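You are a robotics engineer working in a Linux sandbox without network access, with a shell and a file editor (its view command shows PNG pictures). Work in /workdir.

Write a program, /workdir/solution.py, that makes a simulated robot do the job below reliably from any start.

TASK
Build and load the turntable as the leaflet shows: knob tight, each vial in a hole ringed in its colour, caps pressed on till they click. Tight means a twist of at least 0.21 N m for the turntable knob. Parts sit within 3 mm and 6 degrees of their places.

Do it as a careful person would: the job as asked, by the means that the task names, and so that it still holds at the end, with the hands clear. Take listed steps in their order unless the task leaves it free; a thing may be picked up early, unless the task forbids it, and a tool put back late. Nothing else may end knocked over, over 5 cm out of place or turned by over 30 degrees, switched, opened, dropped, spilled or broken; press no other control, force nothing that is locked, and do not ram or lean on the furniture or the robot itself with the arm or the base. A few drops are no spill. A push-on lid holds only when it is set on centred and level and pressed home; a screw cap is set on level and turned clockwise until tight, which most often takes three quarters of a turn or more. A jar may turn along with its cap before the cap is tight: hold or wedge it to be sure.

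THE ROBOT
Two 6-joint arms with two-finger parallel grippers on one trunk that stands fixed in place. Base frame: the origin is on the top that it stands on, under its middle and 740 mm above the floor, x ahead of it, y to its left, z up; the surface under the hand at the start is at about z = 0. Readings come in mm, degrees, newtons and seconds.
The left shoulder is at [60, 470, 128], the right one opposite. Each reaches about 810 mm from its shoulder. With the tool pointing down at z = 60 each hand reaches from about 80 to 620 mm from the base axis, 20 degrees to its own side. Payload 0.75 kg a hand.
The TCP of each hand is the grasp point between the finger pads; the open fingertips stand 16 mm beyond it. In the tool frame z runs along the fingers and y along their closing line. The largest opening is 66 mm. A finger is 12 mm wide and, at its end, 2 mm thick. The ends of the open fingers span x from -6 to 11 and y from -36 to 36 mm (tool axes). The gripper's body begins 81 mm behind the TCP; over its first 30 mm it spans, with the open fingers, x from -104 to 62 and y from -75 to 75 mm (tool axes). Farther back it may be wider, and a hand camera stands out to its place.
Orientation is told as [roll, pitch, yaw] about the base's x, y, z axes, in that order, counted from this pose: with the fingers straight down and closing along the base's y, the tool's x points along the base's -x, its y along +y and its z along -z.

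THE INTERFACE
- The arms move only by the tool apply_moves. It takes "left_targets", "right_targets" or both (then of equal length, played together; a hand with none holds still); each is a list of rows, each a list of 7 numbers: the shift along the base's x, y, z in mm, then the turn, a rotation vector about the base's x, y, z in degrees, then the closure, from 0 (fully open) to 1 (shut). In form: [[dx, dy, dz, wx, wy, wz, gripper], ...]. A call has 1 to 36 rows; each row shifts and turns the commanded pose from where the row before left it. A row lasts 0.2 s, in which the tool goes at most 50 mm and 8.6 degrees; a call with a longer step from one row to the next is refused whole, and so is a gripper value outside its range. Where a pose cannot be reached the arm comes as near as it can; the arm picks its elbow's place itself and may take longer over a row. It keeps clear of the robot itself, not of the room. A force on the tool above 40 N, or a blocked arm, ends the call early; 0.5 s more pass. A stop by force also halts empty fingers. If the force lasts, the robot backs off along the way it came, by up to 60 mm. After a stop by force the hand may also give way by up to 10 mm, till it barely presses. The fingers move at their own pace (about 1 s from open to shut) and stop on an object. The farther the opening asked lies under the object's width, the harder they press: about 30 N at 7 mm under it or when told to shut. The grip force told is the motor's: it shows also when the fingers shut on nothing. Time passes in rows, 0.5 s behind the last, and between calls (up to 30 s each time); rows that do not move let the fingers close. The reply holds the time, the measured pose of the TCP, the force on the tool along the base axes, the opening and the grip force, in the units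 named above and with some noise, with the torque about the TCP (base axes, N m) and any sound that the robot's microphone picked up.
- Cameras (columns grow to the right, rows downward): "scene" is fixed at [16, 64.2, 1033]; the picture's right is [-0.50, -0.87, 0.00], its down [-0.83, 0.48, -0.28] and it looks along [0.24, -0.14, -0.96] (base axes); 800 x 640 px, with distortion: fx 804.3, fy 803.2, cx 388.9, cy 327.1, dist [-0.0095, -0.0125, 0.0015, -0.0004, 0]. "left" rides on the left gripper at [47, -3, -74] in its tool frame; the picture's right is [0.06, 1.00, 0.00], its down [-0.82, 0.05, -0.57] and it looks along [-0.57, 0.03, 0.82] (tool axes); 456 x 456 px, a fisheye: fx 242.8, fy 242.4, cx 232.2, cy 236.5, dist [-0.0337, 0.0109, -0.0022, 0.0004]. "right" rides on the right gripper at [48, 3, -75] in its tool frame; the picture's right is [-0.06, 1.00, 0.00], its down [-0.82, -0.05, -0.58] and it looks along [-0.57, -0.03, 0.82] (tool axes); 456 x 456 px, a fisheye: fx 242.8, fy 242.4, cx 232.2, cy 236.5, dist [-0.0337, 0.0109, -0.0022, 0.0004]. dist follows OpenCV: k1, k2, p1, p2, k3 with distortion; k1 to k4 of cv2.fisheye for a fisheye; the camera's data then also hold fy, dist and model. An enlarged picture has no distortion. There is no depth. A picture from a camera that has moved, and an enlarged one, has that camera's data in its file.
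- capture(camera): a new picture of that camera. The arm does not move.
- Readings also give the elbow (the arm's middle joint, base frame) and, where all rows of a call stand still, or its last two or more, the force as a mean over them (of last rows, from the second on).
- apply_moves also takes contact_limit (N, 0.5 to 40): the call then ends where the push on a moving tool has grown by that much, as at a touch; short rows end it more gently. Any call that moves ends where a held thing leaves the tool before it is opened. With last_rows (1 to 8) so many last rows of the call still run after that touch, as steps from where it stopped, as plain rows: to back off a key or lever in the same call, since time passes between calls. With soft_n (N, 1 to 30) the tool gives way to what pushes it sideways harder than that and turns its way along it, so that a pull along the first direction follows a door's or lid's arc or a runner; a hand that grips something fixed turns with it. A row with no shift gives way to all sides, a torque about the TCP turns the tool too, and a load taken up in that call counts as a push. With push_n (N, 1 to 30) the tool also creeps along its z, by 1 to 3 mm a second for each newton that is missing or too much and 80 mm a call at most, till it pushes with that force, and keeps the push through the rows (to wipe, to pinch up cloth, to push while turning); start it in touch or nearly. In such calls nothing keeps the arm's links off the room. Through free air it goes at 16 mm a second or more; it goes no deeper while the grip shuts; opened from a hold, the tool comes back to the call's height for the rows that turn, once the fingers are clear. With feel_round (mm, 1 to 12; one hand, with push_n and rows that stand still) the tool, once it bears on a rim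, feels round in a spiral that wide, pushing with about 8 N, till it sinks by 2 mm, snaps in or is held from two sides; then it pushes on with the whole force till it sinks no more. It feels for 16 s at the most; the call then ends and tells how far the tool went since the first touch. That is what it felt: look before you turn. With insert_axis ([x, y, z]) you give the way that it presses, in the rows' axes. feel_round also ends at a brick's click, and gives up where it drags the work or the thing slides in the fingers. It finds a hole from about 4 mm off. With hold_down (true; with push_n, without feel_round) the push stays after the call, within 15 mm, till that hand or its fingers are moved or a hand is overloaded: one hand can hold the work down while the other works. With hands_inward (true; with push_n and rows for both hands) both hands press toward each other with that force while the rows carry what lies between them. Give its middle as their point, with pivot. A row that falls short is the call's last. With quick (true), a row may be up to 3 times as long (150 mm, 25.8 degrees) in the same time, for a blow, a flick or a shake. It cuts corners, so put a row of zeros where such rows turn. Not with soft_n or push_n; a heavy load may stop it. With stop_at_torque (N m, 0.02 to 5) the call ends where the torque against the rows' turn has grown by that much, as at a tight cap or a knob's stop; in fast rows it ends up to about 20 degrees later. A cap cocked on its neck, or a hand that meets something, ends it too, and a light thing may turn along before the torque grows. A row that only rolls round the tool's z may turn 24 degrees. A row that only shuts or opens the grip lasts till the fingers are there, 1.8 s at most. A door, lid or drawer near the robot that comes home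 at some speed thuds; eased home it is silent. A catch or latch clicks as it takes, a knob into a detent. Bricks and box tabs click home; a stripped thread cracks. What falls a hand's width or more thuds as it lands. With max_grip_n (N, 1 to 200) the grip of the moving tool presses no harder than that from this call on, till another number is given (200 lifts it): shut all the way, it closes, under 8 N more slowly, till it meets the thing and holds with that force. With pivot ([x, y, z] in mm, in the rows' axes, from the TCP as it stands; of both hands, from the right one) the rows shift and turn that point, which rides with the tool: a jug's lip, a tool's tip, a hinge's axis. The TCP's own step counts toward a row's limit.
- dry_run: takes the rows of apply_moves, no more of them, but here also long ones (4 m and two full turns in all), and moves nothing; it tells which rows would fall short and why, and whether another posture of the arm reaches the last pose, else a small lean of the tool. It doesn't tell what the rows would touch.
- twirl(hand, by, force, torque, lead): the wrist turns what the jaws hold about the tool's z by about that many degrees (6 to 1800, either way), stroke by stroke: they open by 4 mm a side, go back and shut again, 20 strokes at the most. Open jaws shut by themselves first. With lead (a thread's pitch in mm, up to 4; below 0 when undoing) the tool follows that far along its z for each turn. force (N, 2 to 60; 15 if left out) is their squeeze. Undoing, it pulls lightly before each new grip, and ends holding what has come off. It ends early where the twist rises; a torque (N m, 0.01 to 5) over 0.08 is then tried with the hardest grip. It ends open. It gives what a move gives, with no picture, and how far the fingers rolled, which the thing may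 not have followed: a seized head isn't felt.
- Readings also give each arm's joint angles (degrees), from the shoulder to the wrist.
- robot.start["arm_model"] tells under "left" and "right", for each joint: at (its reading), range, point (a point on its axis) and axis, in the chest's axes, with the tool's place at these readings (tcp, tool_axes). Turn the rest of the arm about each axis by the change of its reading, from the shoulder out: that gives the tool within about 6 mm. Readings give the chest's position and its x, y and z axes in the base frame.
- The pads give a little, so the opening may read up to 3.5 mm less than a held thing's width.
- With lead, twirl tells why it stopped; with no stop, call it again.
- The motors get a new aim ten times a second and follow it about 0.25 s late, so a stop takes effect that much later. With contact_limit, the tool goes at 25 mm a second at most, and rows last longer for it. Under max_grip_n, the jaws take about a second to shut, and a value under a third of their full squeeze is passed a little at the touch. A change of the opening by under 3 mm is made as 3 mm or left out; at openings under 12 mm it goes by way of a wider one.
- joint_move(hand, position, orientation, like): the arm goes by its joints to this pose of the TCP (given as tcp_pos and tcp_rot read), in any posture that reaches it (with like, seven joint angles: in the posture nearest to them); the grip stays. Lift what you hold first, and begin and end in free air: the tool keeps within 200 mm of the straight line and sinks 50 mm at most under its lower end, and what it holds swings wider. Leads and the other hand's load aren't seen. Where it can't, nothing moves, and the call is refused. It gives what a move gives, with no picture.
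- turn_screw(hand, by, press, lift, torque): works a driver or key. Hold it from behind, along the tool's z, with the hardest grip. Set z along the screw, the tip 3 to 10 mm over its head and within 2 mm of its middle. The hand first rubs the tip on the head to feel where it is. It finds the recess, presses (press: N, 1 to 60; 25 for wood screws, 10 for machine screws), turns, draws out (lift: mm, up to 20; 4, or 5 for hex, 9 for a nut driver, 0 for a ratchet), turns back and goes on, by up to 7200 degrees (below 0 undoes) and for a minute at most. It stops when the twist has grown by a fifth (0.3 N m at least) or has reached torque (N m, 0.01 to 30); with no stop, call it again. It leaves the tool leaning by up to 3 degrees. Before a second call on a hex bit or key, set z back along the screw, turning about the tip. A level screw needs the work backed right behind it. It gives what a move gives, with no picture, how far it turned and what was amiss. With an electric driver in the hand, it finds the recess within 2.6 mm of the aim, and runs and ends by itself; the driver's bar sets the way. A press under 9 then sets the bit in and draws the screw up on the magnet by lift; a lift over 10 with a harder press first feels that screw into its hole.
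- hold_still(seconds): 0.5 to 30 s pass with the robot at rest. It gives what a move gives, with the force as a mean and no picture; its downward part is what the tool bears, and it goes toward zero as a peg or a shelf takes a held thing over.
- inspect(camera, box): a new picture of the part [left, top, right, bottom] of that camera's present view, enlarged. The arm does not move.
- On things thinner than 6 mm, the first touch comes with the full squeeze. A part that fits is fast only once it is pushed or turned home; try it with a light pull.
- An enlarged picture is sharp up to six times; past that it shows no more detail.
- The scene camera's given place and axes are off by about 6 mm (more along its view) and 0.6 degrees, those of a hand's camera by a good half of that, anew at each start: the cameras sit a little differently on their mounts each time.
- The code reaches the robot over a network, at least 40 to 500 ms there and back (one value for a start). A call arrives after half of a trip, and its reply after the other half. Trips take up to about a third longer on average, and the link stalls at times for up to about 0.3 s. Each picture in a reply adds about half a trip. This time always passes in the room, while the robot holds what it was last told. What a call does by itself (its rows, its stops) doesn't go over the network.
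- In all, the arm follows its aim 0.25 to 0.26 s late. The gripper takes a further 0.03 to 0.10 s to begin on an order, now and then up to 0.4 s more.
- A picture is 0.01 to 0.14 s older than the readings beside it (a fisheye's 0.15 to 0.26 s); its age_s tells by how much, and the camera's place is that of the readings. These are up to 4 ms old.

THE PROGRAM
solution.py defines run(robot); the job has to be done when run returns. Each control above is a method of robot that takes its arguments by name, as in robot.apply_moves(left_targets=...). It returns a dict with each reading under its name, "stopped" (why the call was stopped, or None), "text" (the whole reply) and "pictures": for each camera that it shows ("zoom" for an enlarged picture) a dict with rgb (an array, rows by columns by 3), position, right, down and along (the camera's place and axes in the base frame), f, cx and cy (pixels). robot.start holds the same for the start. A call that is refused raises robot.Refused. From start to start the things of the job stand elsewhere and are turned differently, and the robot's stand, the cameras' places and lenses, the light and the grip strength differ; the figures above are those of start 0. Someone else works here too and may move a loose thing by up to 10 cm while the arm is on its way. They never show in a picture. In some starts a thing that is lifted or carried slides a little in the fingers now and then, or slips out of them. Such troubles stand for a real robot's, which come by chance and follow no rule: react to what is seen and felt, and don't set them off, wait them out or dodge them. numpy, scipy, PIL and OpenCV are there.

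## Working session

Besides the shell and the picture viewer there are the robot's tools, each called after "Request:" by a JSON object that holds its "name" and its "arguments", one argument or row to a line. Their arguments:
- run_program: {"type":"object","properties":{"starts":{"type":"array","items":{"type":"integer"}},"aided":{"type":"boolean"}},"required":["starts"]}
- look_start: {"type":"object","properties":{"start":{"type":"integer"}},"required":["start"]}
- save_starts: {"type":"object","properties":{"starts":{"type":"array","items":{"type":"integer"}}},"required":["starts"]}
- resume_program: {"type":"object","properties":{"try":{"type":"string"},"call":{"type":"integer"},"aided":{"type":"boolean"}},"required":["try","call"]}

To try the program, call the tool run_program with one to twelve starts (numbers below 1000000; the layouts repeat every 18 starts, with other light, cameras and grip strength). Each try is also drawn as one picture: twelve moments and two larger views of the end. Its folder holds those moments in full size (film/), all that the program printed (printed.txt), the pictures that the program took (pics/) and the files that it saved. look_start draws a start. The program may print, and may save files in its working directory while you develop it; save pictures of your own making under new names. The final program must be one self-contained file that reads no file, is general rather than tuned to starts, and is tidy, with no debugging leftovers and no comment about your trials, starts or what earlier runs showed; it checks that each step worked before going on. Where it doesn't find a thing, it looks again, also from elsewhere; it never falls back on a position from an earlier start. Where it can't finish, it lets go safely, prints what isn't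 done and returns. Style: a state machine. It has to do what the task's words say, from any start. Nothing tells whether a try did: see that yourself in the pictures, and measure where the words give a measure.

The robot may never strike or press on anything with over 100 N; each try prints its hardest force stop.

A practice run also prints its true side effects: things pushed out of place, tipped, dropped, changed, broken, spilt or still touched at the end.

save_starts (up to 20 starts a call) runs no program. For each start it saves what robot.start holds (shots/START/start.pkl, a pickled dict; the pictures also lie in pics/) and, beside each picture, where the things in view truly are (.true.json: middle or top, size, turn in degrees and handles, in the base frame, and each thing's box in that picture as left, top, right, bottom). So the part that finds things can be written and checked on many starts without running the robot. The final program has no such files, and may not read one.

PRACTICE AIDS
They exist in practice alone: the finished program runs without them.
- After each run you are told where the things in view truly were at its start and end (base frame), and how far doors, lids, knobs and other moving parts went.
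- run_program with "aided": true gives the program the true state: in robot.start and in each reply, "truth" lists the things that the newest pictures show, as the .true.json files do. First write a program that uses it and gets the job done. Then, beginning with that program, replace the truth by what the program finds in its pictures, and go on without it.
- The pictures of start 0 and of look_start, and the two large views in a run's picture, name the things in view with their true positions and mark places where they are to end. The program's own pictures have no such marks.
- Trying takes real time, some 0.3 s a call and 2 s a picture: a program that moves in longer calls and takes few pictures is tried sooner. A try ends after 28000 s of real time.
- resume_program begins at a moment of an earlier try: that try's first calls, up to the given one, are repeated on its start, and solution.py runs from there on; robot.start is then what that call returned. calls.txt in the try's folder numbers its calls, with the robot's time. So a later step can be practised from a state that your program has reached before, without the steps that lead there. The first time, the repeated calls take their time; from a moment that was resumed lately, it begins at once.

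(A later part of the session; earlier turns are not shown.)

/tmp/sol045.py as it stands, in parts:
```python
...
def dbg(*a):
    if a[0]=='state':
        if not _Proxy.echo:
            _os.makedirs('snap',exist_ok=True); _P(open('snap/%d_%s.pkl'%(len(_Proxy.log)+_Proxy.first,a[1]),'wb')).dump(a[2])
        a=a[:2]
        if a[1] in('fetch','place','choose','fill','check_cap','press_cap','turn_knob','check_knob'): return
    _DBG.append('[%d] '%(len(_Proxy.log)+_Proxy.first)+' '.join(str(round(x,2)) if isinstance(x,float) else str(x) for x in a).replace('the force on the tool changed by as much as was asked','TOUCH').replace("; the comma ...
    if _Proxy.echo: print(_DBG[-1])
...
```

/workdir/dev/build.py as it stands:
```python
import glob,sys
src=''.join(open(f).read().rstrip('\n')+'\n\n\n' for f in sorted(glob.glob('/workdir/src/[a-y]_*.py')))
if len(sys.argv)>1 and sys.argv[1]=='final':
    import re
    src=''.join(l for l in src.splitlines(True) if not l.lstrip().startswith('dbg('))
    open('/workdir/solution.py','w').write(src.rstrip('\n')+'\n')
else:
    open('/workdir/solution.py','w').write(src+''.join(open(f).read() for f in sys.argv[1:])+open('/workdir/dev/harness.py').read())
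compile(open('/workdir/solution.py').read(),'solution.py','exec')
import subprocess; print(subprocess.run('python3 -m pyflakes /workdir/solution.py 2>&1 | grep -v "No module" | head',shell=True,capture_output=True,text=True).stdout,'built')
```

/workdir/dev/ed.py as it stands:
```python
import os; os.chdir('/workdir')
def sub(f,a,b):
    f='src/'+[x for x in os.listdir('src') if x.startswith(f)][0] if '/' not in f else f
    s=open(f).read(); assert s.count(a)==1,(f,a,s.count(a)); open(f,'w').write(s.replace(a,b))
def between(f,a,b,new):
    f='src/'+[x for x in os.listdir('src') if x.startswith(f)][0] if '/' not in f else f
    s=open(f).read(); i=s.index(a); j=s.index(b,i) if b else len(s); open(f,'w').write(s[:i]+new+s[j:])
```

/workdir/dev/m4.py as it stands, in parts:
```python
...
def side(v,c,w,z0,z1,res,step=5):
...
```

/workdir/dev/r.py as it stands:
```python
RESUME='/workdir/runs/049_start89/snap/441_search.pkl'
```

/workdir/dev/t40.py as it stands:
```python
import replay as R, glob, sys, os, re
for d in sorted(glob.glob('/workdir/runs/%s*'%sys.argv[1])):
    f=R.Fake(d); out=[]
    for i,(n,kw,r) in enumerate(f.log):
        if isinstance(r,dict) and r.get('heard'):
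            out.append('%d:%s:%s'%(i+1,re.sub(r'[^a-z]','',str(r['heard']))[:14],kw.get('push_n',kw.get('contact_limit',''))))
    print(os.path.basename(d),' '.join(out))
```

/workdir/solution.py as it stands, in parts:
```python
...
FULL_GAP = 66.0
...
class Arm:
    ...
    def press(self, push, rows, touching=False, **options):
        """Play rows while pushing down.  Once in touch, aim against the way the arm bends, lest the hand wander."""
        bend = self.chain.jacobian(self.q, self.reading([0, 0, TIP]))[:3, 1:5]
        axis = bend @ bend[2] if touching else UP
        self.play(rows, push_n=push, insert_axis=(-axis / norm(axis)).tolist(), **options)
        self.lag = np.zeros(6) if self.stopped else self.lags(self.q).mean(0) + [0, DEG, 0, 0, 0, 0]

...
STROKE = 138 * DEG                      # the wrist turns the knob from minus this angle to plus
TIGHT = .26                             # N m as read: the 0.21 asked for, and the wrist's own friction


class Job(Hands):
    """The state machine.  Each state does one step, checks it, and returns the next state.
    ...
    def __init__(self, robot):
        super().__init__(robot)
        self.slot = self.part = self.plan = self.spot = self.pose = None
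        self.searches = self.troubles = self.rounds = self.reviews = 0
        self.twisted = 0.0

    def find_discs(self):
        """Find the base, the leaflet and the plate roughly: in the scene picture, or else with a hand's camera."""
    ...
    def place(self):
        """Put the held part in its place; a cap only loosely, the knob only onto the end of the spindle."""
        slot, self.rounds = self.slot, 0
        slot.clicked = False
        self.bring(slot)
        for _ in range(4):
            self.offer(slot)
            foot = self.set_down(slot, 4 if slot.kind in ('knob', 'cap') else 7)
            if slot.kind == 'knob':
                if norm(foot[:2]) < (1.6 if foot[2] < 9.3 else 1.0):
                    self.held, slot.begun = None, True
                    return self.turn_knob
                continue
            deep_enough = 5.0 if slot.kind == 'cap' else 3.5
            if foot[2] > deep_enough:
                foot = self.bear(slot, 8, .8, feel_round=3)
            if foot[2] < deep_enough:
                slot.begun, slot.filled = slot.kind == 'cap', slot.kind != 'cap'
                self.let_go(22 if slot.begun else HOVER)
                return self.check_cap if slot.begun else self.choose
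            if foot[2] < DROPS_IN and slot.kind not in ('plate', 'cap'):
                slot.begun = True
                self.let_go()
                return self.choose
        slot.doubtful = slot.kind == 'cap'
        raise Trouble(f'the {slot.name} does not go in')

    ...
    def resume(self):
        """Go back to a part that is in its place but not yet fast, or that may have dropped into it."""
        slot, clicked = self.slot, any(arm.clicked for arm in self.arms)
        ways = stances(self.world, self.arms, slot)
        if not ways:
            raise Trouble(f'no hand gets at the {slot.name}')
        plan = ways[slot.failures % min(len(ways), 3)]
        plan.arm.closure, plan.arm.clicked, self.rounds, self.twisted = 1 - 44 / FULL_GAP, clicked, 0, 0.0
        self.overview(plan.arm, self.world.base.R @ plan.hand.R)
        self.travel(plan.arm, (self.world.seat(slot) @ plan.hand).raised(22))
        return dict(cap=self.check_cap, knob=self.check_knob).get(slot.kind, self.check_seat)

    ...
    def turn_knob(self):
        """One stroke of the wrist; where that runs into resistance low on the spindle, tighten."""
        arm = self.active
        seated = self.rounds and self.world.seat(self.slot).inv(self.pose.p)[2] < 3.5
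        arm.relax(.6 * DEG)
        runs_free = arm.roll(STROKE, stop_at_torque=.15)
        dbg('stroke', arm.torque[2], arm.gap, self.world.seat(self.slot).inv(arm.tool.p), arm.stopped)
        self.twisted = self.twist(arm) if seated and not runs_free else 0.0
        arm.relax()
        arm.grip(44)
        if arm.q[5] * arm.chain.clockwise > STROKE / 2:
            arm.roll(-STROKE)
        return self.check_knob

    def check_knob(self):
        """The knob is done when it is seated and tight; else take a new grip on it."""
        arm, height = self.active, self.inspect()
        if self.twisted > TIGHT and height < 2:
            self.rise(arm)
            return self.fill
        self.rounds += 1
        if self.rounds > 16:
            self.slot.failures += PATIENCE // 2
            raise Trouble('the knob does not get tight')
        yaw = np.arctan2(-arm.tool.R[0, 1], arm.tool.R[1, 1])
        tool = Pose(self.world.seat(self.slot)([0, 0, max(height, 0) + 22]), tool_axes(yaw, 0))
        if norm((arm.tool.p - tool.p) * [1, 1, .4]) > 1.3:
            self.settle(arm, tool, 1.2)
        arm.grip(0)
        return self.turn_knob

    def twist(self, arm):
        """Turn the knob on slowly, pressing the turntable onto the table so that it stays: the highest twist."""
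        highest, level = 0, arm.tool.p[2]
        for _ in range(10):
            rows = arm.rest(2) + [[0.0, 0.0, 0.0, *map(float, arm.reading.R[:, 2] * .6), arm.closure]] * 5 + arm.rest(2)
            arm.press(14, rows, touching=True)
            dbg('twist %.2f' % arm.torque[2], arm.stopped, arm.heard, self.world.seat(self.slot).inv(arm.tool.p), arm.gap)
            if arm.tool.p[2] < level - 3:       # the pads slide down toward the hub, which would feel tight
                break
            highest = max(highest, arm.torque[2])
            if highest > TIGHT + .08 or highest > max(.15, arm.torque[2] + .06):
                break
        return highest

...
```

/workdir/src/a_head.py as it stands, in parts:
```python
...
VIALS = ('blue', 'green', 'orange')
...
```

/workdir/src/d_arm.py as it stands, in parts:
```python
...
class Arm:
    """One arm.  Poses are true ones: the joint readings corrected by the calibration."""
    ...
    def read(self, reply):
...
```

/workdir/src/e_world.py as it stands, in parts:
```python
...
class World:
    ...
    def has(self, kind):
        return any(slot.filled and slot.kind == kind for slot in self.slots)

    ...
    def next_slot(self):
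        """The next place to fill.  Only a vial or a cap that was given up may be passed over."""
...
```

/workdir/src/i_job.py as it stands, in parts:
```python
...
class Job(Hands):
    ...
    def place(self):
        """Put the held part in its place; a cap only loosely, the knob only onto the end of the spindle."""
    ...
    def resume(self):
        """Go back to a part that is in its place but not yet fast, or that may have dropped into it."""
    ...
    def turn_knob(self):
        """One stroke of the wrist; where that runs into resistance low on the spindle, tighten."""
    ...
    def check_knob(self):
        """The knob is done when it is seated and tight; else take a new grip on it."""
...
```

Request:
{"name": "resume_program", "arguments": {
  "try": "runs/049_start89",
  "call": 441
}}

```text
start 89: the program ran to its end; ended at 1491 s after 238 calls; force stops 0; side effects: none; picture: runs/051_start89/film.png
truly, at the start (base frame, mm): turntable base middle [334.0, -140.0, 35.0], turned -80.0 degrees; brass spacer middle [145.0, -58.0, 8.0], turned 158.0 degrees; brass spacer middle [479.0, -48.0, 8.0], turned -24.0 degrees; brass spacer middle [184.0, -4.0, 8.0], turned -116.0 degrees; hole plate middle [305.0, 121.0, 9.0], turned -89.0 degrees; blue banded vial middle [302.0, -531.0, 23.0], turned -178.0 degrees; orange banded vial middle [261.0, -281.0, 23.0], turned -23.0 degrees; green banded vial middle [327.0, -358.0, 23.0], turned 78.0 degrees; orange banded vial middle [188.0, -265.0, 23.0], turned 63.0 degrees; green banded vial middle [189.0, -169.0, 23.0], turned -29.0 degrees; blue banded vial middle [189.0, -457.0, 23.0], turned -135.0 degrees; turntable knob middle [202.0, -81.0, 8.0], turned -143.0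 degrees; snap cap middle [577.0, -397.0, 6.0], turned 115.0 degrees; snap cap middle [538.0, -483.0, 6.0], turned 77.0 degrees; snap cap middle [280.0, -406.0, 6.0], turned 81.0 degrees; snap cap middle [463.0, -480.0, 6.0], turned -122.0 degrees
truly, at the end (base frame, mm): turntable base middle [332.0, -141.0, 35.0], turned -81.0 degrees; hole plate middle [332.0, -141.0, 49.0], turned -81.0 degrees; blue banded vial middle [369.0, -91.0, 47.0], turned -126.0 degrees; orange banded vial middle [294.0, -190.0, 47.0], turned -38.0 degrees; green banded vial middle [393.0, -132.0, 47.0], turned 116.0 degrees; orange banded vial middle [381.0, -178.0, 47.0], turned 40.0 degrees; green banded vial middle [341.0, -202.0, 47.0], turned -39.0 degrees; blue banded vial middle [270.0, -150.0, 47.0], turned -82.0 degrees; turntable knob middle [332.0, -141.0, 66.0], turned 179.0 degrees; snap cap middle [381.0, -178.0, 67.0], turned 142.0 degrees; snap cap middle [369.0, -91.0, 67.0], turned 127.0 degrees; snap cap middle [295.0, -190.0, 68.0], turned 82.0 degrees; snap cap middle [393.0, -132.0, 67.0], turned -68.0 degrees; snap cap middle [342.0, -202.0, 68.0], turned -85.0 degrees; snap cap middle [270.0, -150.0, 67.0], turned -139.0 degrees; black indicator electrode middle [371.0, 410.0, 56.0], turned -90.0 degrees
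The turntable is built and loaded.
calls 238 real 217
```

```bash
cd /workdir; grep "==\|TROUBLE\|search\|stood" runs/051_start89/dbg.txt | cut -c1-150; echo "RESUME='/workdir/runs/049_start86/snap/400_place.pkl'" > dev/r.py; cat > dev/x1.py <<'E'
def resumed(job,name):
    s=job.place()
    for _ in range(3):
        dbg('next',s.__name__); s=s()
    dbg('next',s.__name__,job.slot.name,job.slot.filled)
E
python3 dev/build.py dev/r.py dev/x1.py
```

```text
[441] state search
[441] search 0 ['cap'] [ 303.8 -232.9    0.0]
[449] == salvage cap 2 -> 1 right 20.0 35.0 2.03 [ 345.2 -336.9    0.0]
[463] stood [ 0.4 -0.7 -0.2] 0.08
[465] == salvage cap 1 -> 0 right 20.0 35.0 0.45 [ 255.4 -345.7    0.0]
[478] stood [ 1.0  0.2 -0.2] 0.26
[480] == cap in hole 2 right 0.0 0.0 [ 256.0 -344.8    0.0]
[521] == cap in hole 3 right 10.0 2.38 [ 153.0 -363.0   -0.0]
[559] == cap in hole 4 right 0.0 0.0 [ 575.0 -397.2   -0.0]
[597] == cap in hole 5 right 0.0 0.0 [ 462.2 -477.7   -0.0]
[629] == cap in hole 6 right 0.0 0.0 [ 534.9 -482.4   -0.0]
 built
```

Request:
{"name": "resume_program", "arguments": {
  "try": "runs/049_start86",
  "call": 400
}}

```text
start 86: the program ran to its end; ended at 917 s after 38 calls; force stops 0; side effects: none; picture: runs/052_start86/film.png
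truly, at the start (base frame, mm): turntable base middle [281.0, 36.0, 35.0], turned -100.0 degrees; brass spacer middle [114.0, 142.0, 8.0], turned 61.0 degrees; brass spacer middle [218.0, 168.0, 8.0], turned -156.0 degrees; brass spacer middle [406.0, 108.0, 8.0], turned 89.0 degrees; hole plate middle [249.0, 293.0, 9.0], turned 98.0 degrees; blue banded vial middle [321.0, -85.0, 23.0], turned -1.0 degrees; orange banded vial middle [261.0, -232.0, 23.0], turned 169.0 degrees; green banded vial middle [209.0, -191.0, 23.0], turned -105.0 degrees; orange banded vial middle [464.0, -319.0, 23.0], turned -80.0 degrees; green banded vial middle [70.0, -211.0, 23.0], turned -169.0 degrees; blue banded vial middle [108.0, -147.0, 23.0], turned -140.0 degrees; turntable knob middle [131.0, 61.0, 8.0], turned 51.0 degrees; snap cap middle [422.0, 156.0, 6.0], turned -94.0 degrees; snap cap middle [262.0, -189.0, 6.0], turned -167.0 degrees; snap cap middle [284.0, -288.0, 6.0], turned 70.0 degrees; snap cap middle [451.0, -265.0, 6.0], turned -20.0 degrees
truly, at the end (base frame, mm): turntable base middle [281.0, 37.0, 35.0], turned -100.0 degrees; brass spacer middle [275.0, 70.0, 32.0], turned 67.0 degrees; hole plate middle [281.0, 36.0, 49.0], turned -101.0 degrees; blue banded vial middle [221.0, 48.0, 47.0], turned 19.0 degrees; orange banded vial middle [231.0, 2.0, 47.0], turned -162.0 degrees; green banded vial middle [270.0, -24.0, 47.0], turned -101.0 degrees; orange banded vial middle [316.0, -14.0, 47.0], turned -31.0 degrees; green banded vial middle [342.0, 26.0, 47.0], turned 121.0 degrees; blue banded vial middle [332.0, 71.0, 47.0], turned -118.0 degrees; turntable knob middle [281.0, 37.0, 66.0], turned 49.0 degrees; snap cap middle [422.0, 156.0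, 6.0], turned -94.0 degrees; snap cap middle [262.0, -189.0, 6.0], turned -167.0 degrees; snap cap middle [284.0, -288.0, 6.0], turned 70.0 degrees; snap cap middle [451.0, -265.0, 6.0], turned -20.0 degrees; snap cap middle [427.0, 68.0, 6.0], turned -9.0 degrees; snap cap middle [221.0, 48.0, 68.0], turned -155.0 degrees
calls 38 real 33
```

```bash
cd /workdir; cut -c1-150 runs/052_start86/dbg.txt; python3 dev/build.py
```

```text
[402] turntable [-1.2  1.2 -0.4] [-0.2 -0.6  0.0] 0.92 126
[405] hold [0.3 0.6 0.9] [ 0.2 -0.8 -0.0] 1.0 37
[405] turntable [-0.1  0.3  0.1] [ 0.0  0.1 -0.1] 0.92 108
[405] align [ 1.7 -2.3] 1.0 20.29
[406] align [0.4 0.1] 0.32 3.47
[407] entry [-0.0  0.6 20.1]  [-3.3  4.3  5.0]
[408] bear 7 [-0.2  0.4 19.8]  [-2.5  5.0  8.6] 
[409] bear 8 [-0.5 -1.0  3.5] stopped in row 4: it sank and bears again, or is held from two sides [-1.1  1.1  0.9] 
[411] next choose
[411] == cap in hole 1 right 0.0 0.01 [ 224.0 -127.7   -0.0]
[411] next fetch
[415] locate cap [ 0.1  0.7 -0.6] 1.0 40
[418] settle [ 0.5 -0.2  0.5]
[419] gripped 19.2 33.1
[420] next place
[422] turntable [ 1.1 -0.3 -1.2] [-0.1  0.1  0.1] 0.96 115
[425] hold [ 0.3  0.1 -0.1] [ 0.2  2.2 -0.0] 1.0 40
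[425] turntable [0.0 0.1 0.3] [ 0.0  0.1 -0.0] 0.94 115
[425] align [-1.6  1.2] 3.4 12.46
[426] align [-0.3  1.0] 0.22 8.32
[427] align [1.9 1.6] 0.45 3.98
[428] align [-0.8  0.9] 0.47 2.26
[429] align [ 0.8 -0.1] 0.56 2.18
[430] align [-0.3 -1.9] 1.01 1.78
[431] align [0.4 3.1] 0.26 0.79
[432] align [-0.7 -1.8] 0.4 11.36
[433] align [ 0.1 -0.8] 0.4 7.99
[434] align [-0.0  0.0] 0.58 3.45
[435] entry [-0.8 -0.5  6.3]  [-1.2 -3.8 -1.1]
[436] bear 4 [-0.4 -0.6  0.9]  [-1.2 -4.8  2.3] 
[438] next check_cap cap in hole 1 False
 built
```

```bash
cd /workdir; cat > dev/x1.py <<'E'
def resumed(job,name):
    job.place(); job.slot.begun,job.slot.filled=True,False; s=job.choose
    for _ in range(3):
        dbg('next',s.__name__); s=s()
    dbg('next',s.__name__,job.slot.name,job.slot.filled)
E
python3 dev/build.py dev/r.py dev/x1.py; ls runs/049_start86/snap | grep place | sort -n | head -3
```

```text
 built
81_place.pkl
101_place.pkl
124_place.pkl
```

Request:
{"name": "resume_program", "arguments": {
  "try": "runs/049_start86",
  "call": 400
}}

```text
start 86: the program ran to its end; ended at 875 s after 19 calls; force stops 0; side effects: none; picture: runs/053_start86/film.png
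truly, at the start (base frame, mm): turntable base middle [281.0, 36.0, 35.0], turned -100.0 degrees; brass spacer middle [114.0, 142.0, 8.0], turned 61.0 degrees; brass spacer middle [218.0, 168.0, 8.0], turned -156.0 degrees; brass spacer middle [406.0, 108.0, 8.0], turned 89.0 degrees; hole plate middle [249.0, 293.0, 9.0], turned 98.0 degrees; blue banded vial middle [321.0, -85.0, 23.0], turned -1.0 degrees; orange banded vial middle [261.0, -232.0, 23.0], turned 169.0 degrees; green banded vial middle [209.0, -191.0, 23.0], turned -105.0 degrees; orange banded vial middle [464.0, -319.0, 23.0], turned -80.0 degrees; green banded vial middle [70.0, -211.0, 23.0], turned -169.0 degrees; blue banded vial middle [108.0, -147.0, 23.0], turned -140.0 degrees; turntable knob middle [131.0, 61.0, 8.0], turned 51.0 degrees; snap cap middle [422.0, 156.0, 6.0], turned -94.0 degrees; snap cap middle [262.0, -189.0, 6.0], turned -167.0 degrees; snap cap middle [284.0, -288.0, 6.0], turned 70.0 degrees; snap cap middle [451.0, -265.0, 6.0], turned -20.0 degrees
truly, at the end (base frame, mm): turntable base middle [281.0, 37.0, 35.0], turned -100.0 degrees; brass spacer middle [275.0, 70.0, 32.0], turned 67.0 degrees; hole plate middle [281.0, 36.0, 49.0], turned -101.0 degrees; blue banded vial middle [221.0, 48.0, 47.0], turned 18.0 degrees; orange banded vial middle [231.0, 2.0, 47.0], turned -162.0 degrees; green banded vial middle [270.0, -24.0, 47.0], turned -101.0 degrees; orange banded vial middle [316.0, -14.0, 47.0], turned -31.0 degrees; green banded vial middle [343.0, 26.0, 47.0], turned 121.0 degrees; blue banded vial middle [332.0, 71.0, 47.0], turned -117.0 degrees; turntable knob middle [281.0, 37.0, 66.0], turned 49.0 degrees; snap cap middle [422.0, 156.0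, 6.0], turned -94.0 degrees; snap cap middle [262.0, -189.0, 6.0], turned -167.0 degrees; snap cap middle [284.0, -288.0, 6.0], turned 70.0 degrees; snap cap middle [451.0, -265.0, 6.0], turned -20.0 degrees; snap cap middle [427.0, 68.0, 6.0], turned -9.0 degrees; snap cap middle [225.0, -128.0, 6.0], turned -160.0 degrees
calls 19 real 14
```

```bash
cd /workdir; tail -9 runs/053_start86/dbg.txt | cut -c1-150; python3 dev/build.py
```

```text
[411] entry [ 0.6 -0.7 16.2]  [-0.4  0.7  0.8]
[412] bear 7 [-0.4  0.1  2.8]  [-0.6  1.5  6.5] 
[414] next choose
[414] next resume
[416] turntable [-0.3 -0.0  0.2] [-0.1 -0.1 -0.1] 0.94 176
[417] next check_seat
[418] turntable [ 0.3 -0.1 -0.3] [-0.1  0.0 -0.0] 0.91 133
[419] in place [0.3 0.0 0.7] 0.72 57 0.35
[419] next fill vial in hole 6 False
 built
```

```bash
cd /workdir; cat > dev/x1.py <<'E'
def resumed(job,name):
    for slot in job.world.slots:
        if slot.kind==job.world.next_slot().kind or slot.kind in VIALS and job.world.has('knob'):
            job.slot=slot; s=job.resume(); dbg('result',slot.name,slot.filled,s().__name__)
E
echo "RESUME='/workdir/runs/049_start86/snap/$(ls runs/049_start86/snap | grep choose | sort -n | sed -n 9p)'" > dev/r.py; cat dev/r.py; ls runs/049_start86/snap | grep choose | sort -n | head -12 | tr '\n' ' '; python3 dev/build.py dev/r.py dev/x1.py
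```

```text
RESUME='/workdir/runs/049_start86/snap/349_choose.pkl'
70_choose.pkl 93_choose.pkl 114_choose.pkl 135_choose.pkl 156_choose.pkl 263_choose.pkl 287_choose.pkl 326_choose.pkl 349_choose.pkl 369_choose.pkl 391_choose.pkl 460_choose.pkl  built
```

Request:
{"name": "resume_program", "arguments": {
  "try": "runs/049_start86",
  "call": 349
}}

```text
start 86: the program ran to its end; ended at 796 s after 33 calls; force stops 0; side effects: none; picture: runs/054_start86/film.png
truly, at the start (base frame, mm): turntable base middle [281.0, 36.0, 35.0], turned -100.0 degrees; brass spacer middle [114.0, 142.0, 8.0], turned 61.0 degrees; brass spacer middle [218.0, 168.0, 8.0], turned -156.0 degrees; brass spacer middle [406.0, 108.0, 8.0], turned 89.0 degrees; hole plate middle [249.0, 293.0, 9.0], turned 98.0 degrees; blue banded vial middle [321.0, -85.0, 23.0], turned -1.0 degrees; orange banded vial middle [261.0, -232.0, 23.0], turned 169.0 degrees; green banded vial middle [209.0, -191.0, 23.0], turned -105.0 degrees; orange banded vial middle [464.0, -319.0, 23.0], turned -80.0 degrees; green banded vial middle [70.0, -211.0, 23.0], turned -169.0 degrees; blue banded vial middle [108.0, -147.0, 23.0], turned -140.0 degrees; turntable knob middle [131.0, 61.0, 8.0], turned 51.0 degrees; snap cap middle [422.0, 156.0, 6.0], turned -94.0 degrees; snap cap middle [262.0, -189.0, 6.0], turned -167.0 degrees; snap cap middle [284.0, -288.0, 6.0], turned 70.0 degrees; snap cap middle [451.0, -265.0, 6.0], turned -20.0 degrees
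truly, at the end (base frame, mm): turntable base middle [281.0, 37.0, 35.0], turned -100.0 degrees; brass spacer middle [275.0, 70.0, 32.0], turned 67.0 degrees; hole plate middle [281.0, 36.0, 49.0], turned -101.0 degrees; blue banded vial middle [221.0, 48.0, 47.0], turned 18.0 degrees; orange banded vial middle [231.0, 2.0, 47.0], turned -162.0 degrees; green banded vial middle [270.0, -24.0, 47.0], turned -101.0 degrees; orange banded vial middle [464.0, -319.0, 23.0], turned -80.0 degrees; green banded vial middle [70.0, -211.0, 23.0], turned -169.0 degrees; blue banded vial middle [108.0, -147.0, 23.0], turned -140.0 degrees; turntable knob middle [281.0, 37.0, 66.0], turned 49.0 degrees; snap cap middle [422.0, 156.0, 6.0], turned -94.0 degrees; snap cap middle [262.0, -189.0, 6.0], turned -167.0 degrees; snap cap middle [284.0, -288.0, 6.0], turned 70.0 degrees; snap cap middle [451.0, -265.0, 6.0], turned -20.0 degrees; snap cap middle [427.0, 68.0, 6.0], turned -9.0 degrees; snap cap middle [225.0, -128.0, 6.0], turned -160.0 degrees
calls 33 real 43
```

```bash
cd /workdir; grep "in place\|result" runs/054_start86/dbg.txt | cut -c1-150; echo "RESUME='/workdir/runs/049_start86/snap/93_choose.pkl'" > dev/r.py; python3 dev/build.py dev/r.py dev/x1.py
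```

```text
[355] in place [-0.6 -0.7  0.7] 0.61 56 0.94
[355] result vial in hole 1 True fill
[361] in place [-0.2 -0.7  0.8] 0.74 57 0.71
[361] result vial in hole 2 True fill
[366] in place [ 0.2 -0.6  0.1] 0.63 57 0.58
[366] result vial in hole 3 True fill
[371] in place [ 0.0 -0.0  1.0] 0.0 57 0.01
[371] result vial in hole 4 False choose
[377] in place [ 0.0 -0.0  1.0] 0.0 56 0.0
[377] result vial in hole 5 False choose
[382] in place [-0.5  0.7  1.3] 0.26 57 0.88
[382] result vial in hole 6 False choose
 built
```

Request:
{"name": "resume_program", "arguments": {
  "try": "runs/049_start86",
  "call": 93
}}

```text
start 86: the program ran to its end; ended at 229 s after 17 calls; force stops 0; side effects: none; picture: runs/055_start86/film.png
truly, at the start (base frame, mm): turntable base middle [281.0, 36.0, 35.0], turned -100.0 degrees; brass spacer middle [114.0, 142.0, 8.0], turned 61.0 degrees; brass spacer middle [218.0, 168.0, 8.0], turned -156.0 degrees; brass spacer middle [406.0, 108.0, 8.0], turned 89.0 degrees; hole plate middle [249.0, 293.0, 9.0], turned 98.0 degrees; blue banded vial middle [321.0, -85.0, 23.0], turned -1.0 degrees; orange banded vial middle [261.0, -232.0, 23.0], turned 169.0 degrees; green banded vial middle [209.0, -191.0, 23.0], turned -105.0 degrees; orange banded vial middle [464.0, -319.0, 23.0], turned -80.0 degrees; green banded vial middle [70.0, -211.0, 23.0], turned -169.0 degrees; blue banded vial middle [108.0, -147.0, 23.0], turned -140.0 degrees; turntable knob middle [131.0, 61.0, 8.0], turned 51.0 degrees; snap cap middle [422.0, 156.0, 6.0], turned -94.0 degrees; snap cap middle [262.0, -189.0, 6.0], turned -167.0 degrees; snap cap middle [284.0, -288.0, 6.0], turned 70.0 degrees; snap cap middle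 [451.0, -265.0, 6.0], turned -20.0 degrees
truly, at the end (base frame, mm): turntable base middle [281.0, 36.0, 35.0], turned -100.0 degrees; brass spacer middle [114.0, 142.0, 8.0], turned 61.0 degrees; brass spacer middle [264.0, 7.0, 32.0], turned 147.0 degrees; brass spacer middle [406.0, 108.0, 8.0], turned 89.0 degrees; hole plate middle [249.0, 293.0, 9.0], turned 98.0 degrees; blue banded vial middle [321.0, -85.0, 23.0], turned -1.0 degrees; orange banded vial middle [261.0, -232.0, 23.0], turned 169.0 degrees; green banded vial middle [209.0, -191.0, 23.0], turned -105.0 degrees; orange banded vial middle [464.0, -319.0, 23.0], turned -80.0 degrees; green banded vial middle [70.0, -211.0, 23.0], turned -169.0 degrees; blue banded vial middle [108.0, -147.0, 23.0], turned -140.0 degrees; turntable knob middle [131.0, 61.0, 8.0], turned 51.0 degrees; snap cap middle [422.0, 156.0, 6.0], turned -94.0 degrees; snap cap middle [262.0, -189.0, 6.0], turned -167.0 degrees; snap cap middle [284.0, -288.0, 6.0], turned 70.0 degrees; snap cap middle [451.0, -265.0, 6.0], turned -20.0 degrees
calls 17 real 14
```

```bash
cd /workdir; grep "in place\|result" runs/055_start86/dbg.txt | cut -c1-150; python3 dev/build.py
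```

```text
[99] in place [-0.1 -0.0  0.3] 0.85 88 0.17
[99] result spacer 1 True fill
[105] in place [ 0.4 -0.6  0.4] 0.07 88 0.75
[105] result spacer 2 False choose
[110] in place [-0.7  0.8  1.3] 0.09 88 1.07
[110] result spacer 3 False choose
 built
```

```bash
cd /workdir; for s in 85 87 92; do echo $s; grep "twist\|stroke" runs/049_start$s/dbg.txt | tail -12 | cut -c1-130; done; cat dev/sum.sh
```

```text
85
[216] stroke 0.03 29.7 [-0.3  2.2 28.4] 
[226] stroke 0.03 30.6 [-0.7 -0.5 26.7] 
[234] stroke 0.06 30.6 [-0.5 -0.4 27.5] 
[242] stroke 0.08 29.7 [-0.6  0.7 26.2] 
[252] stroke 0.04 30.9 [-0.8 -0.2 24.9] 
[260] stroke 0.02 29.4 [-0.5  1.4 26.0] 
[269] stroke -0.13 30.0 [-2.0 -2.0 23.1] stopped in row 17: the torque grew by the amount asked
[270] twist 0.27   [-2.4 -2.5 22.9] 30.0
[271] twist 0.25   [-2.7 -2.6 22.5] 30.0
[272] twist 0.27   [-2.9 -2.6 21.7] 30.3
[273] twist 0.22   [-3.2 -2.9 20.2] 30.3
[274] twist 0.19   [-3.6 -2.9 18.9] 30.6
87
[302] stroke -0.27 29.7 [-3.5  0.4 22.1] stopped in row 2: the torque grew by the amount asked
[303] twist 0.14   [-4.3  1.0 21.8] 29.5
[304] twist -0.04   [-6.7  2.8 16.8] 27.5
[313] stroke -0.3 30.4 [ 0.8 -1.1 23.8] stopped in row 2: the torque grew by the amount asked
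[314] twist -0.05   [ 0.5 -0.7 23.0] 30.4
[315] twist -0.12   [-0.0 -0.3 20.4] 29.9
[324] stroke -0.26 29.5 [-0.1 -0.4 22.7] stopped in row 3: the torque grew by the amount asked
[325] twist 0.13   [-0.4 -0.2 22.3] 29.5
[326] twist 0.24   [-0.5 -0.2 21.8] 29.5
[327] twist 0.28   [-0.5 -0.3 21.4] 29.7
[328] twist 0.23   [-0.5 -0.1 20.9] 29.7
[329] twist 0.25   [-0.8  0.3 19.6] 29.9
92
[255] stroke 0.03 29.9 [ 0.1 -0.9 26.7] 
[265] stroke 0.07 30.2 [-1.9 -0.5 26.4] 
[273] stroke 0.05 29.6 [-0.5 -1.1 24.8] 
[281] stroke 0.03 30.9 [ 0.2 -0.4 26.2] 
[291] stroke 0.04 29.6 [-0.3 -1.0 21.5] 
[300] stroke -0.11 30.4 [ 1.7 -0.5 22.7] stopped in row 18: the torque grew by the amount asked
[301] twist 0.27   [ 2.2 -0.7 22.5] 30.2
[302] twist 0.27   [ 2.3 -0.6 22.0] 30.4
[303] twist 0.29   [ 2.6 -0.9 21.3] 30.4
[304] twist 0.28   [ 2.9 -1.2 20.7] 30.7
[305] twist 0.25   [ 3.2 -1.4 20.3] 30.7
[306] twist 0.08   [ 4.6 -2.7 18.2] 30.2
cd /workdir/dev
for d in ../runs/$1_*; do echo $(basename $d) "twist:" $(grep '] twist' $d/dbg.txt | awk '{print $3}' | sort -n | tail -1) "troubles:" $(grep -c TROUBLE $d/dbg.txt) "corners:" $(grep '] corner' $d/dbg.txt | grep -c None)/$(grep -c '] corner' $d/dbg.txt) $(grep -h '] found' $d/dbg.txt | cut -d' ' -f3- | tr -dc "0-9"); done
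python3 t40.py $1 | awk '{s=0;o="";for(i=2;i<=NF;i++){if($i~/snap/)s++;else o=o" "$i};printf "%s:%d%s; ",$1,s,o}'; echo
```

```bash
cd /workdir/dev; cat > t58.py <<'E'
import glob,re,os,numpy as np
for d in sorted(glob.glob('/workdir/runs/04[1259]_start*')):
    L=open(d+'/dbg.txt').read().split('\n'); out=[]; cur=[]; free=[]; sq=None
    for i,l in enumerate(L):
        v=[float(x) for x in re.findall(r'-?\d+\.\d+',l)]
        if '== knob' in l: side=l.split()[3]; sq=[x for x in L[i:i+14] if 'gripped' in x]
        if '] stroke' in l and 'stopped' not in l: free.append(v[0])
        if '] twist' in l: cur.append(v)
        elif cur and '] turntable' in l:
            out.append('%s dz%.0f yaw%.1f'%(' '.join('%d'%round(100*c[0]) for c in cur),cur[-1][3]-cur[0][3],v[5])); cur=[]
    if out: print(os.path.basename(d)[9:],side[0],sq and sq[0].split()[-1],'free %.2f'%np.mean(free),' | '.join(out))
E
python3 t58.py
```

```text
50 l 33.5 free 0.04 18 20 26 31 33 38 dz-0 yaw-0.2
54 r 32.7 free 0.03 23 26 32 41 dz-0 yaw-0.2
55 r 22.9 free 0.04 18 20 28 30 37 dz-1 yaw-0.1
56 r 30.9 free 0.04 15 22 26 29 33 36 dz-1 yaw2.1
57 l 24.5 free 0.04 24 23 24 2 dz-4 yaw-0.1 | -7 -2 4 dz-2 yaw0.0 | 17 19 28 28 35 dz-1 yaw-0.1
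58 r 33.3 free 0.05 13 7 -6 -3 7 dz-3 yaw-0.1 | 15 18 28 31 31 41 dz-0 yaw-0.2
59 r 32.8 free 0.04 22 25 30 37 dz-0 yaw-0.2
60 l 33.1 free 0.04 12 19 21 25 31 32 38 dz-1 yaw-0.2
61 r 32.4 free 0.04 21 30 33 35 dz-0 yaw-0.2
62 r 32.9 free 0.04 16 24 30 31 38 dz0 yaw-0.1
63 l 32.8 free 0.04 17 3 dz-1 yaw0.0 | 18 25 26 31 37 dz-0 yaw-0.1
64 r 30.2 free 0.04 15 19 22 29 30 37 dz-1 yaw-0.1
65 r 32.8 free 0.04 22 24 26 31 36 dz-0 yaw-0.3
66 l 27.4 free 0.04 12 18 25 33 33 34 41 dz-1 yaw-0.2
67 l 25.8 free 0.04 13 23 25 32 34 33 44 dz-1 yaw-0.2
68 l 32.2 free 0.05 17 22 24 27 33 23 dz-1 yaw-0.2
69 r 33.0 free 0.03 14 21 22 31 29 33 37 dz-1 yaw-0.3
70 r 21.5 free 0.05 23 22 28 30 33 41 dz-1 yaw-0.1
71 r 32.8 free 0.04 14 27 25 31 37 dz-1 yaw-0.1
72 r 27.3 free 0.04 14 7 -13 dz-3 yaw0.0 | 16 13 23 26 31 29 33 26 dz-3 yaw-0.2
73 r 25.7 free 0.03 25 31 38 dz-0 yaw-0.1
75 l 25.2 free 0.04 19 17 5 dz-2 yaw-0.1 | 8 15 21 24 25 31 33 34 40 dz-1 yaw-0.1
76 r 32.4 free 0.03 6 13 15 12 16 23 27 35 dz-2 yaw-0.2
77 r 32.1 free 0.04 20 24 25 32 33 35 dz-1 yaw-0.2
78 l 26.9 free 0.02 18 18 26 33 32 33 dz-3 yaw-0.2
79 r 32.8 free 0.05 26 37 dz0 yaw-1.9
80 r 32.9 free 0.05 11 24 27 31 38 dz-0 yaw-0.1
81 l 32.8 free 0.04 18 23 26 27 31 37 dz-0 yaw-0.2
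82 r 32.2 free 0.04 14 21 25 30 32 38 dz-0 yaw-0.1
83 r 33.4 free 0.04 11 19 25 30 31 29 36 dz-1 yaw-0.2
84 l 32.9 free 0.04 27 36 dz-0 yaw-0.1
85 l 25.5 free 0.04 27 25 27 22 19 dz-4 yaw-0.3
86 l 33.5 free 0.03 23 25 29 33 29 27 19 dz-2 yaw-0.2
87 r 27.3 free 0.04 24 23 25 22 dz-3 yaw-0.1 | 14 -4 dz-5 yaw0.0 | -5 -12 dz-3 yaw0.0 | 13 24 28 23 25 dz-3 yaw-0.0
88 r 26.0 free 0.04 -5 6 dz-1 yaw-0.0 | 18 18 23 24 31 34 28 dz-3 yaw-0.2
89 r 32.9 free 0.06 10 23 24 25 33 35 dz-1 yaw-0.1
90 r 30.4 free 0.04 20 28 35 dz-0 yaw-0.1
91 r 27.7 free 0.03 20 22 28 28 33 36 dz-1 yaw-0.2
92 r 23.7 free 0.04 27 27 29 28 25 8 dz-4 yaw-0.1
```

```bash
cd /workdir; ls runs/049_start85/snap | grep turn_knob | sort -n | tail -2;  ls runs/049_start87/snap | grep turn_knob | sort -n | tail -5; cat > dev/x1.py <<'E'
def resumed(job,name):
    old=Arm.press
    for p in (6,3,9,6):
        Arm.press=lambda s,push,rows,**k: old(s,p,rows,**k)
        dbg('PUSH',p); job.turn_knob(); job.twisted=0; job.check_knob()
E
echo "RESUME='/workdir/runs/049_start85/snap/$(ls runs/049_start85/snap | grep turn_knob | sort -n | tail -1)'" > dev/r.py; python3 dev/build.py dev/r.py dev/x1.py; cat dev/r.py
```

```text
258_turn_knob.pkl
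267_turn_knob.pkl
277_turn_knob.pkl
285_turn_knob.pkl
300_turn_knob.pkl
311_turn_knob.pkl
322_turn_knob.pkl
 built
RESUME='/workdir/runs/049_start85/snap/267_turn_knob.pkl'
```

Request:
{"name": "resume_program", "arguments": {
  "try": "runs/049_start85",
  "call": 267
}}

```text
start 85: the program ran to its end; ended at 631 s after 53 calls; force stops 0; side effects: tt knob is still touched; picture: runs/056_start85/film.png
truly, at the start (base frame, mm): turntable base middle [288.0, -28.0, 35.0], turned -17.0 degrees; brass spacer middle [135.0, -19.0, 8.0], turned 109.0 degrees; brass spacer middle [428.0, -2.0, 8.0], turned -146.0 degrees; brass spacer middle [148.0, -95.0, 8.0], turned -46.0 degrees; hole plate middle [238.0, 296.0, 9.0], turned -118.0 degrees; blue banded vial middle [157.0, -161.0, 23.0], turned -45.0 degrees; orange banded vial middle [194.0, -404.0, 23.0], turned -100.0 degrees; green banded vial middle [443.0, -138.0, 23.0], turned 129.0 degrees; orange banded vial middle [200.0, -360.0, 23.0], turned -140.0 degrees; green banded vial middle [441.0, -216.0, 23.0], turned 76.0 degrees; blue banded vial middle [199.0, -228.0, 23.0], turned -67.0 degrees; turntable knob middle [201.0, 145.0, 8.0], turned -65.0 degrees; snap cap middle [250.0, 106.0, 6.0], turned 98.0 degrees; snap cap middle [404.0, -367.0, 6.0], turned 81.0 degrees; snap cap middle [249.0, -326.0, 6.0], turned -150.0 degrees; snap cap middle [-18.0, -255.0, 6.0], turned -94.0 degrees
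truly, at the end (base frame, mm): turntable base middle [288.0, -29.0, 35.0], turned -17.0 degrees; hole plate middle [289.0, -29.0, 49.0], turned -18.0 degrees; blue banded vial middle [157.0, -161.0, 23.0], turned -45.0 degrees; orange banded vial middle [194.0, -404.0, 23.0], turned -100.0 degrees; green banded vial middle [443.0, -138.0, 23.0], turned 129.0 degrees; orange banded vial middle [200.0, -360.0, 23.0], turned -140.0 degrees; green banded vial middle [441.0, -216.0, 23.0], turned 76.0 degrees; blue banded vial middle [199.0, -228.0, 23.0], turned -67.0 degrees; turntable knob middle [288.0, -29.0, 66.0], turned -90.0 degrees; snap cap middle [250.0, 106.0, 6.0], turned 98.0 degrees; snap cap middle [404.0, -367.0, 6.0], turned 81.0 degrees; snap cap middle [249.0, -326.0, 6.0], turned -150.0 degrees; snap cap middle [-18.0, -255.0, 6.0], turned -94.0 degrees; snap cap middle [347.0, -380.0, 6.0], turned 129.0 degrees; snap cap middle [525.0, -223.0, 6.0], turned 40.0 degrees; vial holder middle [360.0, -255.0, 8.0], turned -90.0 degrees
calls 53 real 40
```

```bash
cd /workdir; grep -v settle runs/056_start85/dbg.txt | cut -c1-130
```

```text
[267] PUSH 6
[269] stroke -0.11 30.0 [-1.9 -1.9 23.2] stopped in row 17: the torque grew by the amount asked
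[270] twist 0.22   [-2.1 -2.1 23.1] 30.0
[271] twist 0.27   [-2.2 -2.0 23.1] 30.0
[272] twist 0.34   [-2.3 -2.1 23.0] 30.0
[273] twist 0.36   [-2.3 -2.0 22.9] 30.0
[276] turntable [0.3 0.7 0.1] [-0.3  0.1 -0.3] 0.94 173
[277] in place [-0.4 -0.2 -0.2] 0.68 80 0.51
[281] PUSH 3
[283] stroke -0.18 30.9 [ 0.9  0.6 23.3] stopped in row 2: the torque grew by the amount asked
[284] twist 0.26   [ 0.9  0.5 23.3] 30.9
[285] twist 0.26   [ 0.7  0.3 23.2] 30.9
[286] twist 0.24   [ 0.6  0.2 23.0] 30.9
[287] twist 0.16   [ 0.3 -0.2 22.9] 30.9
[290] turntable [ 0.1  0.0 -0.0] [ 0.0  0.0 -0.0] 0.96 189
[291] in place [-0.4 -0.3 -0.1] 0.66 80 0.49
[294] PUSH 9
[296] stroke -0.26 30.3 [ 1.2 -0.1 21.9] stopped in row 2: the torque grew by the amount asked
[297] twist 0.02   [ 0.8 -0.3 21.6] 30.0
[298] twist 0.13   [ 0.5 -0.5 21.3] 29.7
[299] twist 0.22   [ 0.5 -0.6 21.0] 29.7
[300] twist 0.30   [ 0.4 -0.7 20.8] 29.7
[301] twist 0.37   [ 0.3 -0.7 20.5] 29.7
[304] turntable [ 0.1  0.0 -0.1] [ 0.1  0.0 -0.0] 0.89 183
[305] in place [-0.3 -0.3 -0.1] 0.71 80 0.5
[309] PUSH 6
[311] stroke -0.26 29.7 [ 0.3 -1.1 20.3] stopped in row 2: the torque grew by the amount asked
[312] twist 0.22   [ 0.2 -1.1 20.2] 29.7
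[313] twist 0.35   [-0.2 -1.2 20.2] 29.7
[316] turntable [ 0.0 -0.1  0.1] [-0.0 -0.0 -0.0] 0.89 192
[317] in place [-0.2 -0.2 -0.4] 0.7 80 0.31
```

```bash
cd /workdir/dev; cat > /tmp/e.py <<'E'
from ed import *
sub('i_job',"TIGHT = .26                             # N m as read: the 0.21 asked for, and the wrist's own friction\n","TIGHT = .26                             # N m as read: the 0.21 asked for, and the wrist's own friction\nMARGIN = .06                            # so much more twist is tried for, with up to four grips\nHOLD_DOWN = (7, 7, 14)                  # N, grip by grip; a harder push holds the turntable, but lets the pads slip\n")
sub('i_job',"        self.twisted = 0.0\n\n","        self.twists = []\n\n")
sub('i_job',"        slot, self.rounds = self.slot, 0\n","        slot, self.rounds, self.twists = self.slot, 0, []\n")
sub('i_job',"self.rounds, self.twisted = 1 - 44 / FULL_GAP, clicked, 0, 0.0","self.rounds, self.twists = 1 - 44 / FULL_GAP, clicked, 0, []")
sub('i_job',"        self.twisted = self.twist(arm) if seated and not runs_free else 0.0","        self.twists = self.twists + [self.twist(arm)] if seated and not runs_free else []")
sub('i_job',"        if self.twisted > TIGHT and height < 2:","        if height < 2 and max(self.twists, default=0) > TIGHT + MARGIN * (len(self.twists) < 4):")
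sub('i_job',"            arm.press(14, rows, touching=True)","            arm.press(HOLD_DOWN[len(self.twists) % len(HOLD_DOWN)], rows, touching=True)")
sub('i_job',"if highest > TIGHT + .08 or","if highest > TIGHT + MARGIN + .02 or")
sub('i_job',"if self.rounds > 16:","if self.rounds > 18:")
E
PYTHONPATH=. python3 /tmp/e.py; cd ..; grep -n twisted src/*; python3 dev/build.py; python3 -m pyflakes solution.py 2>/dev/null | head
```

```text
 built
```

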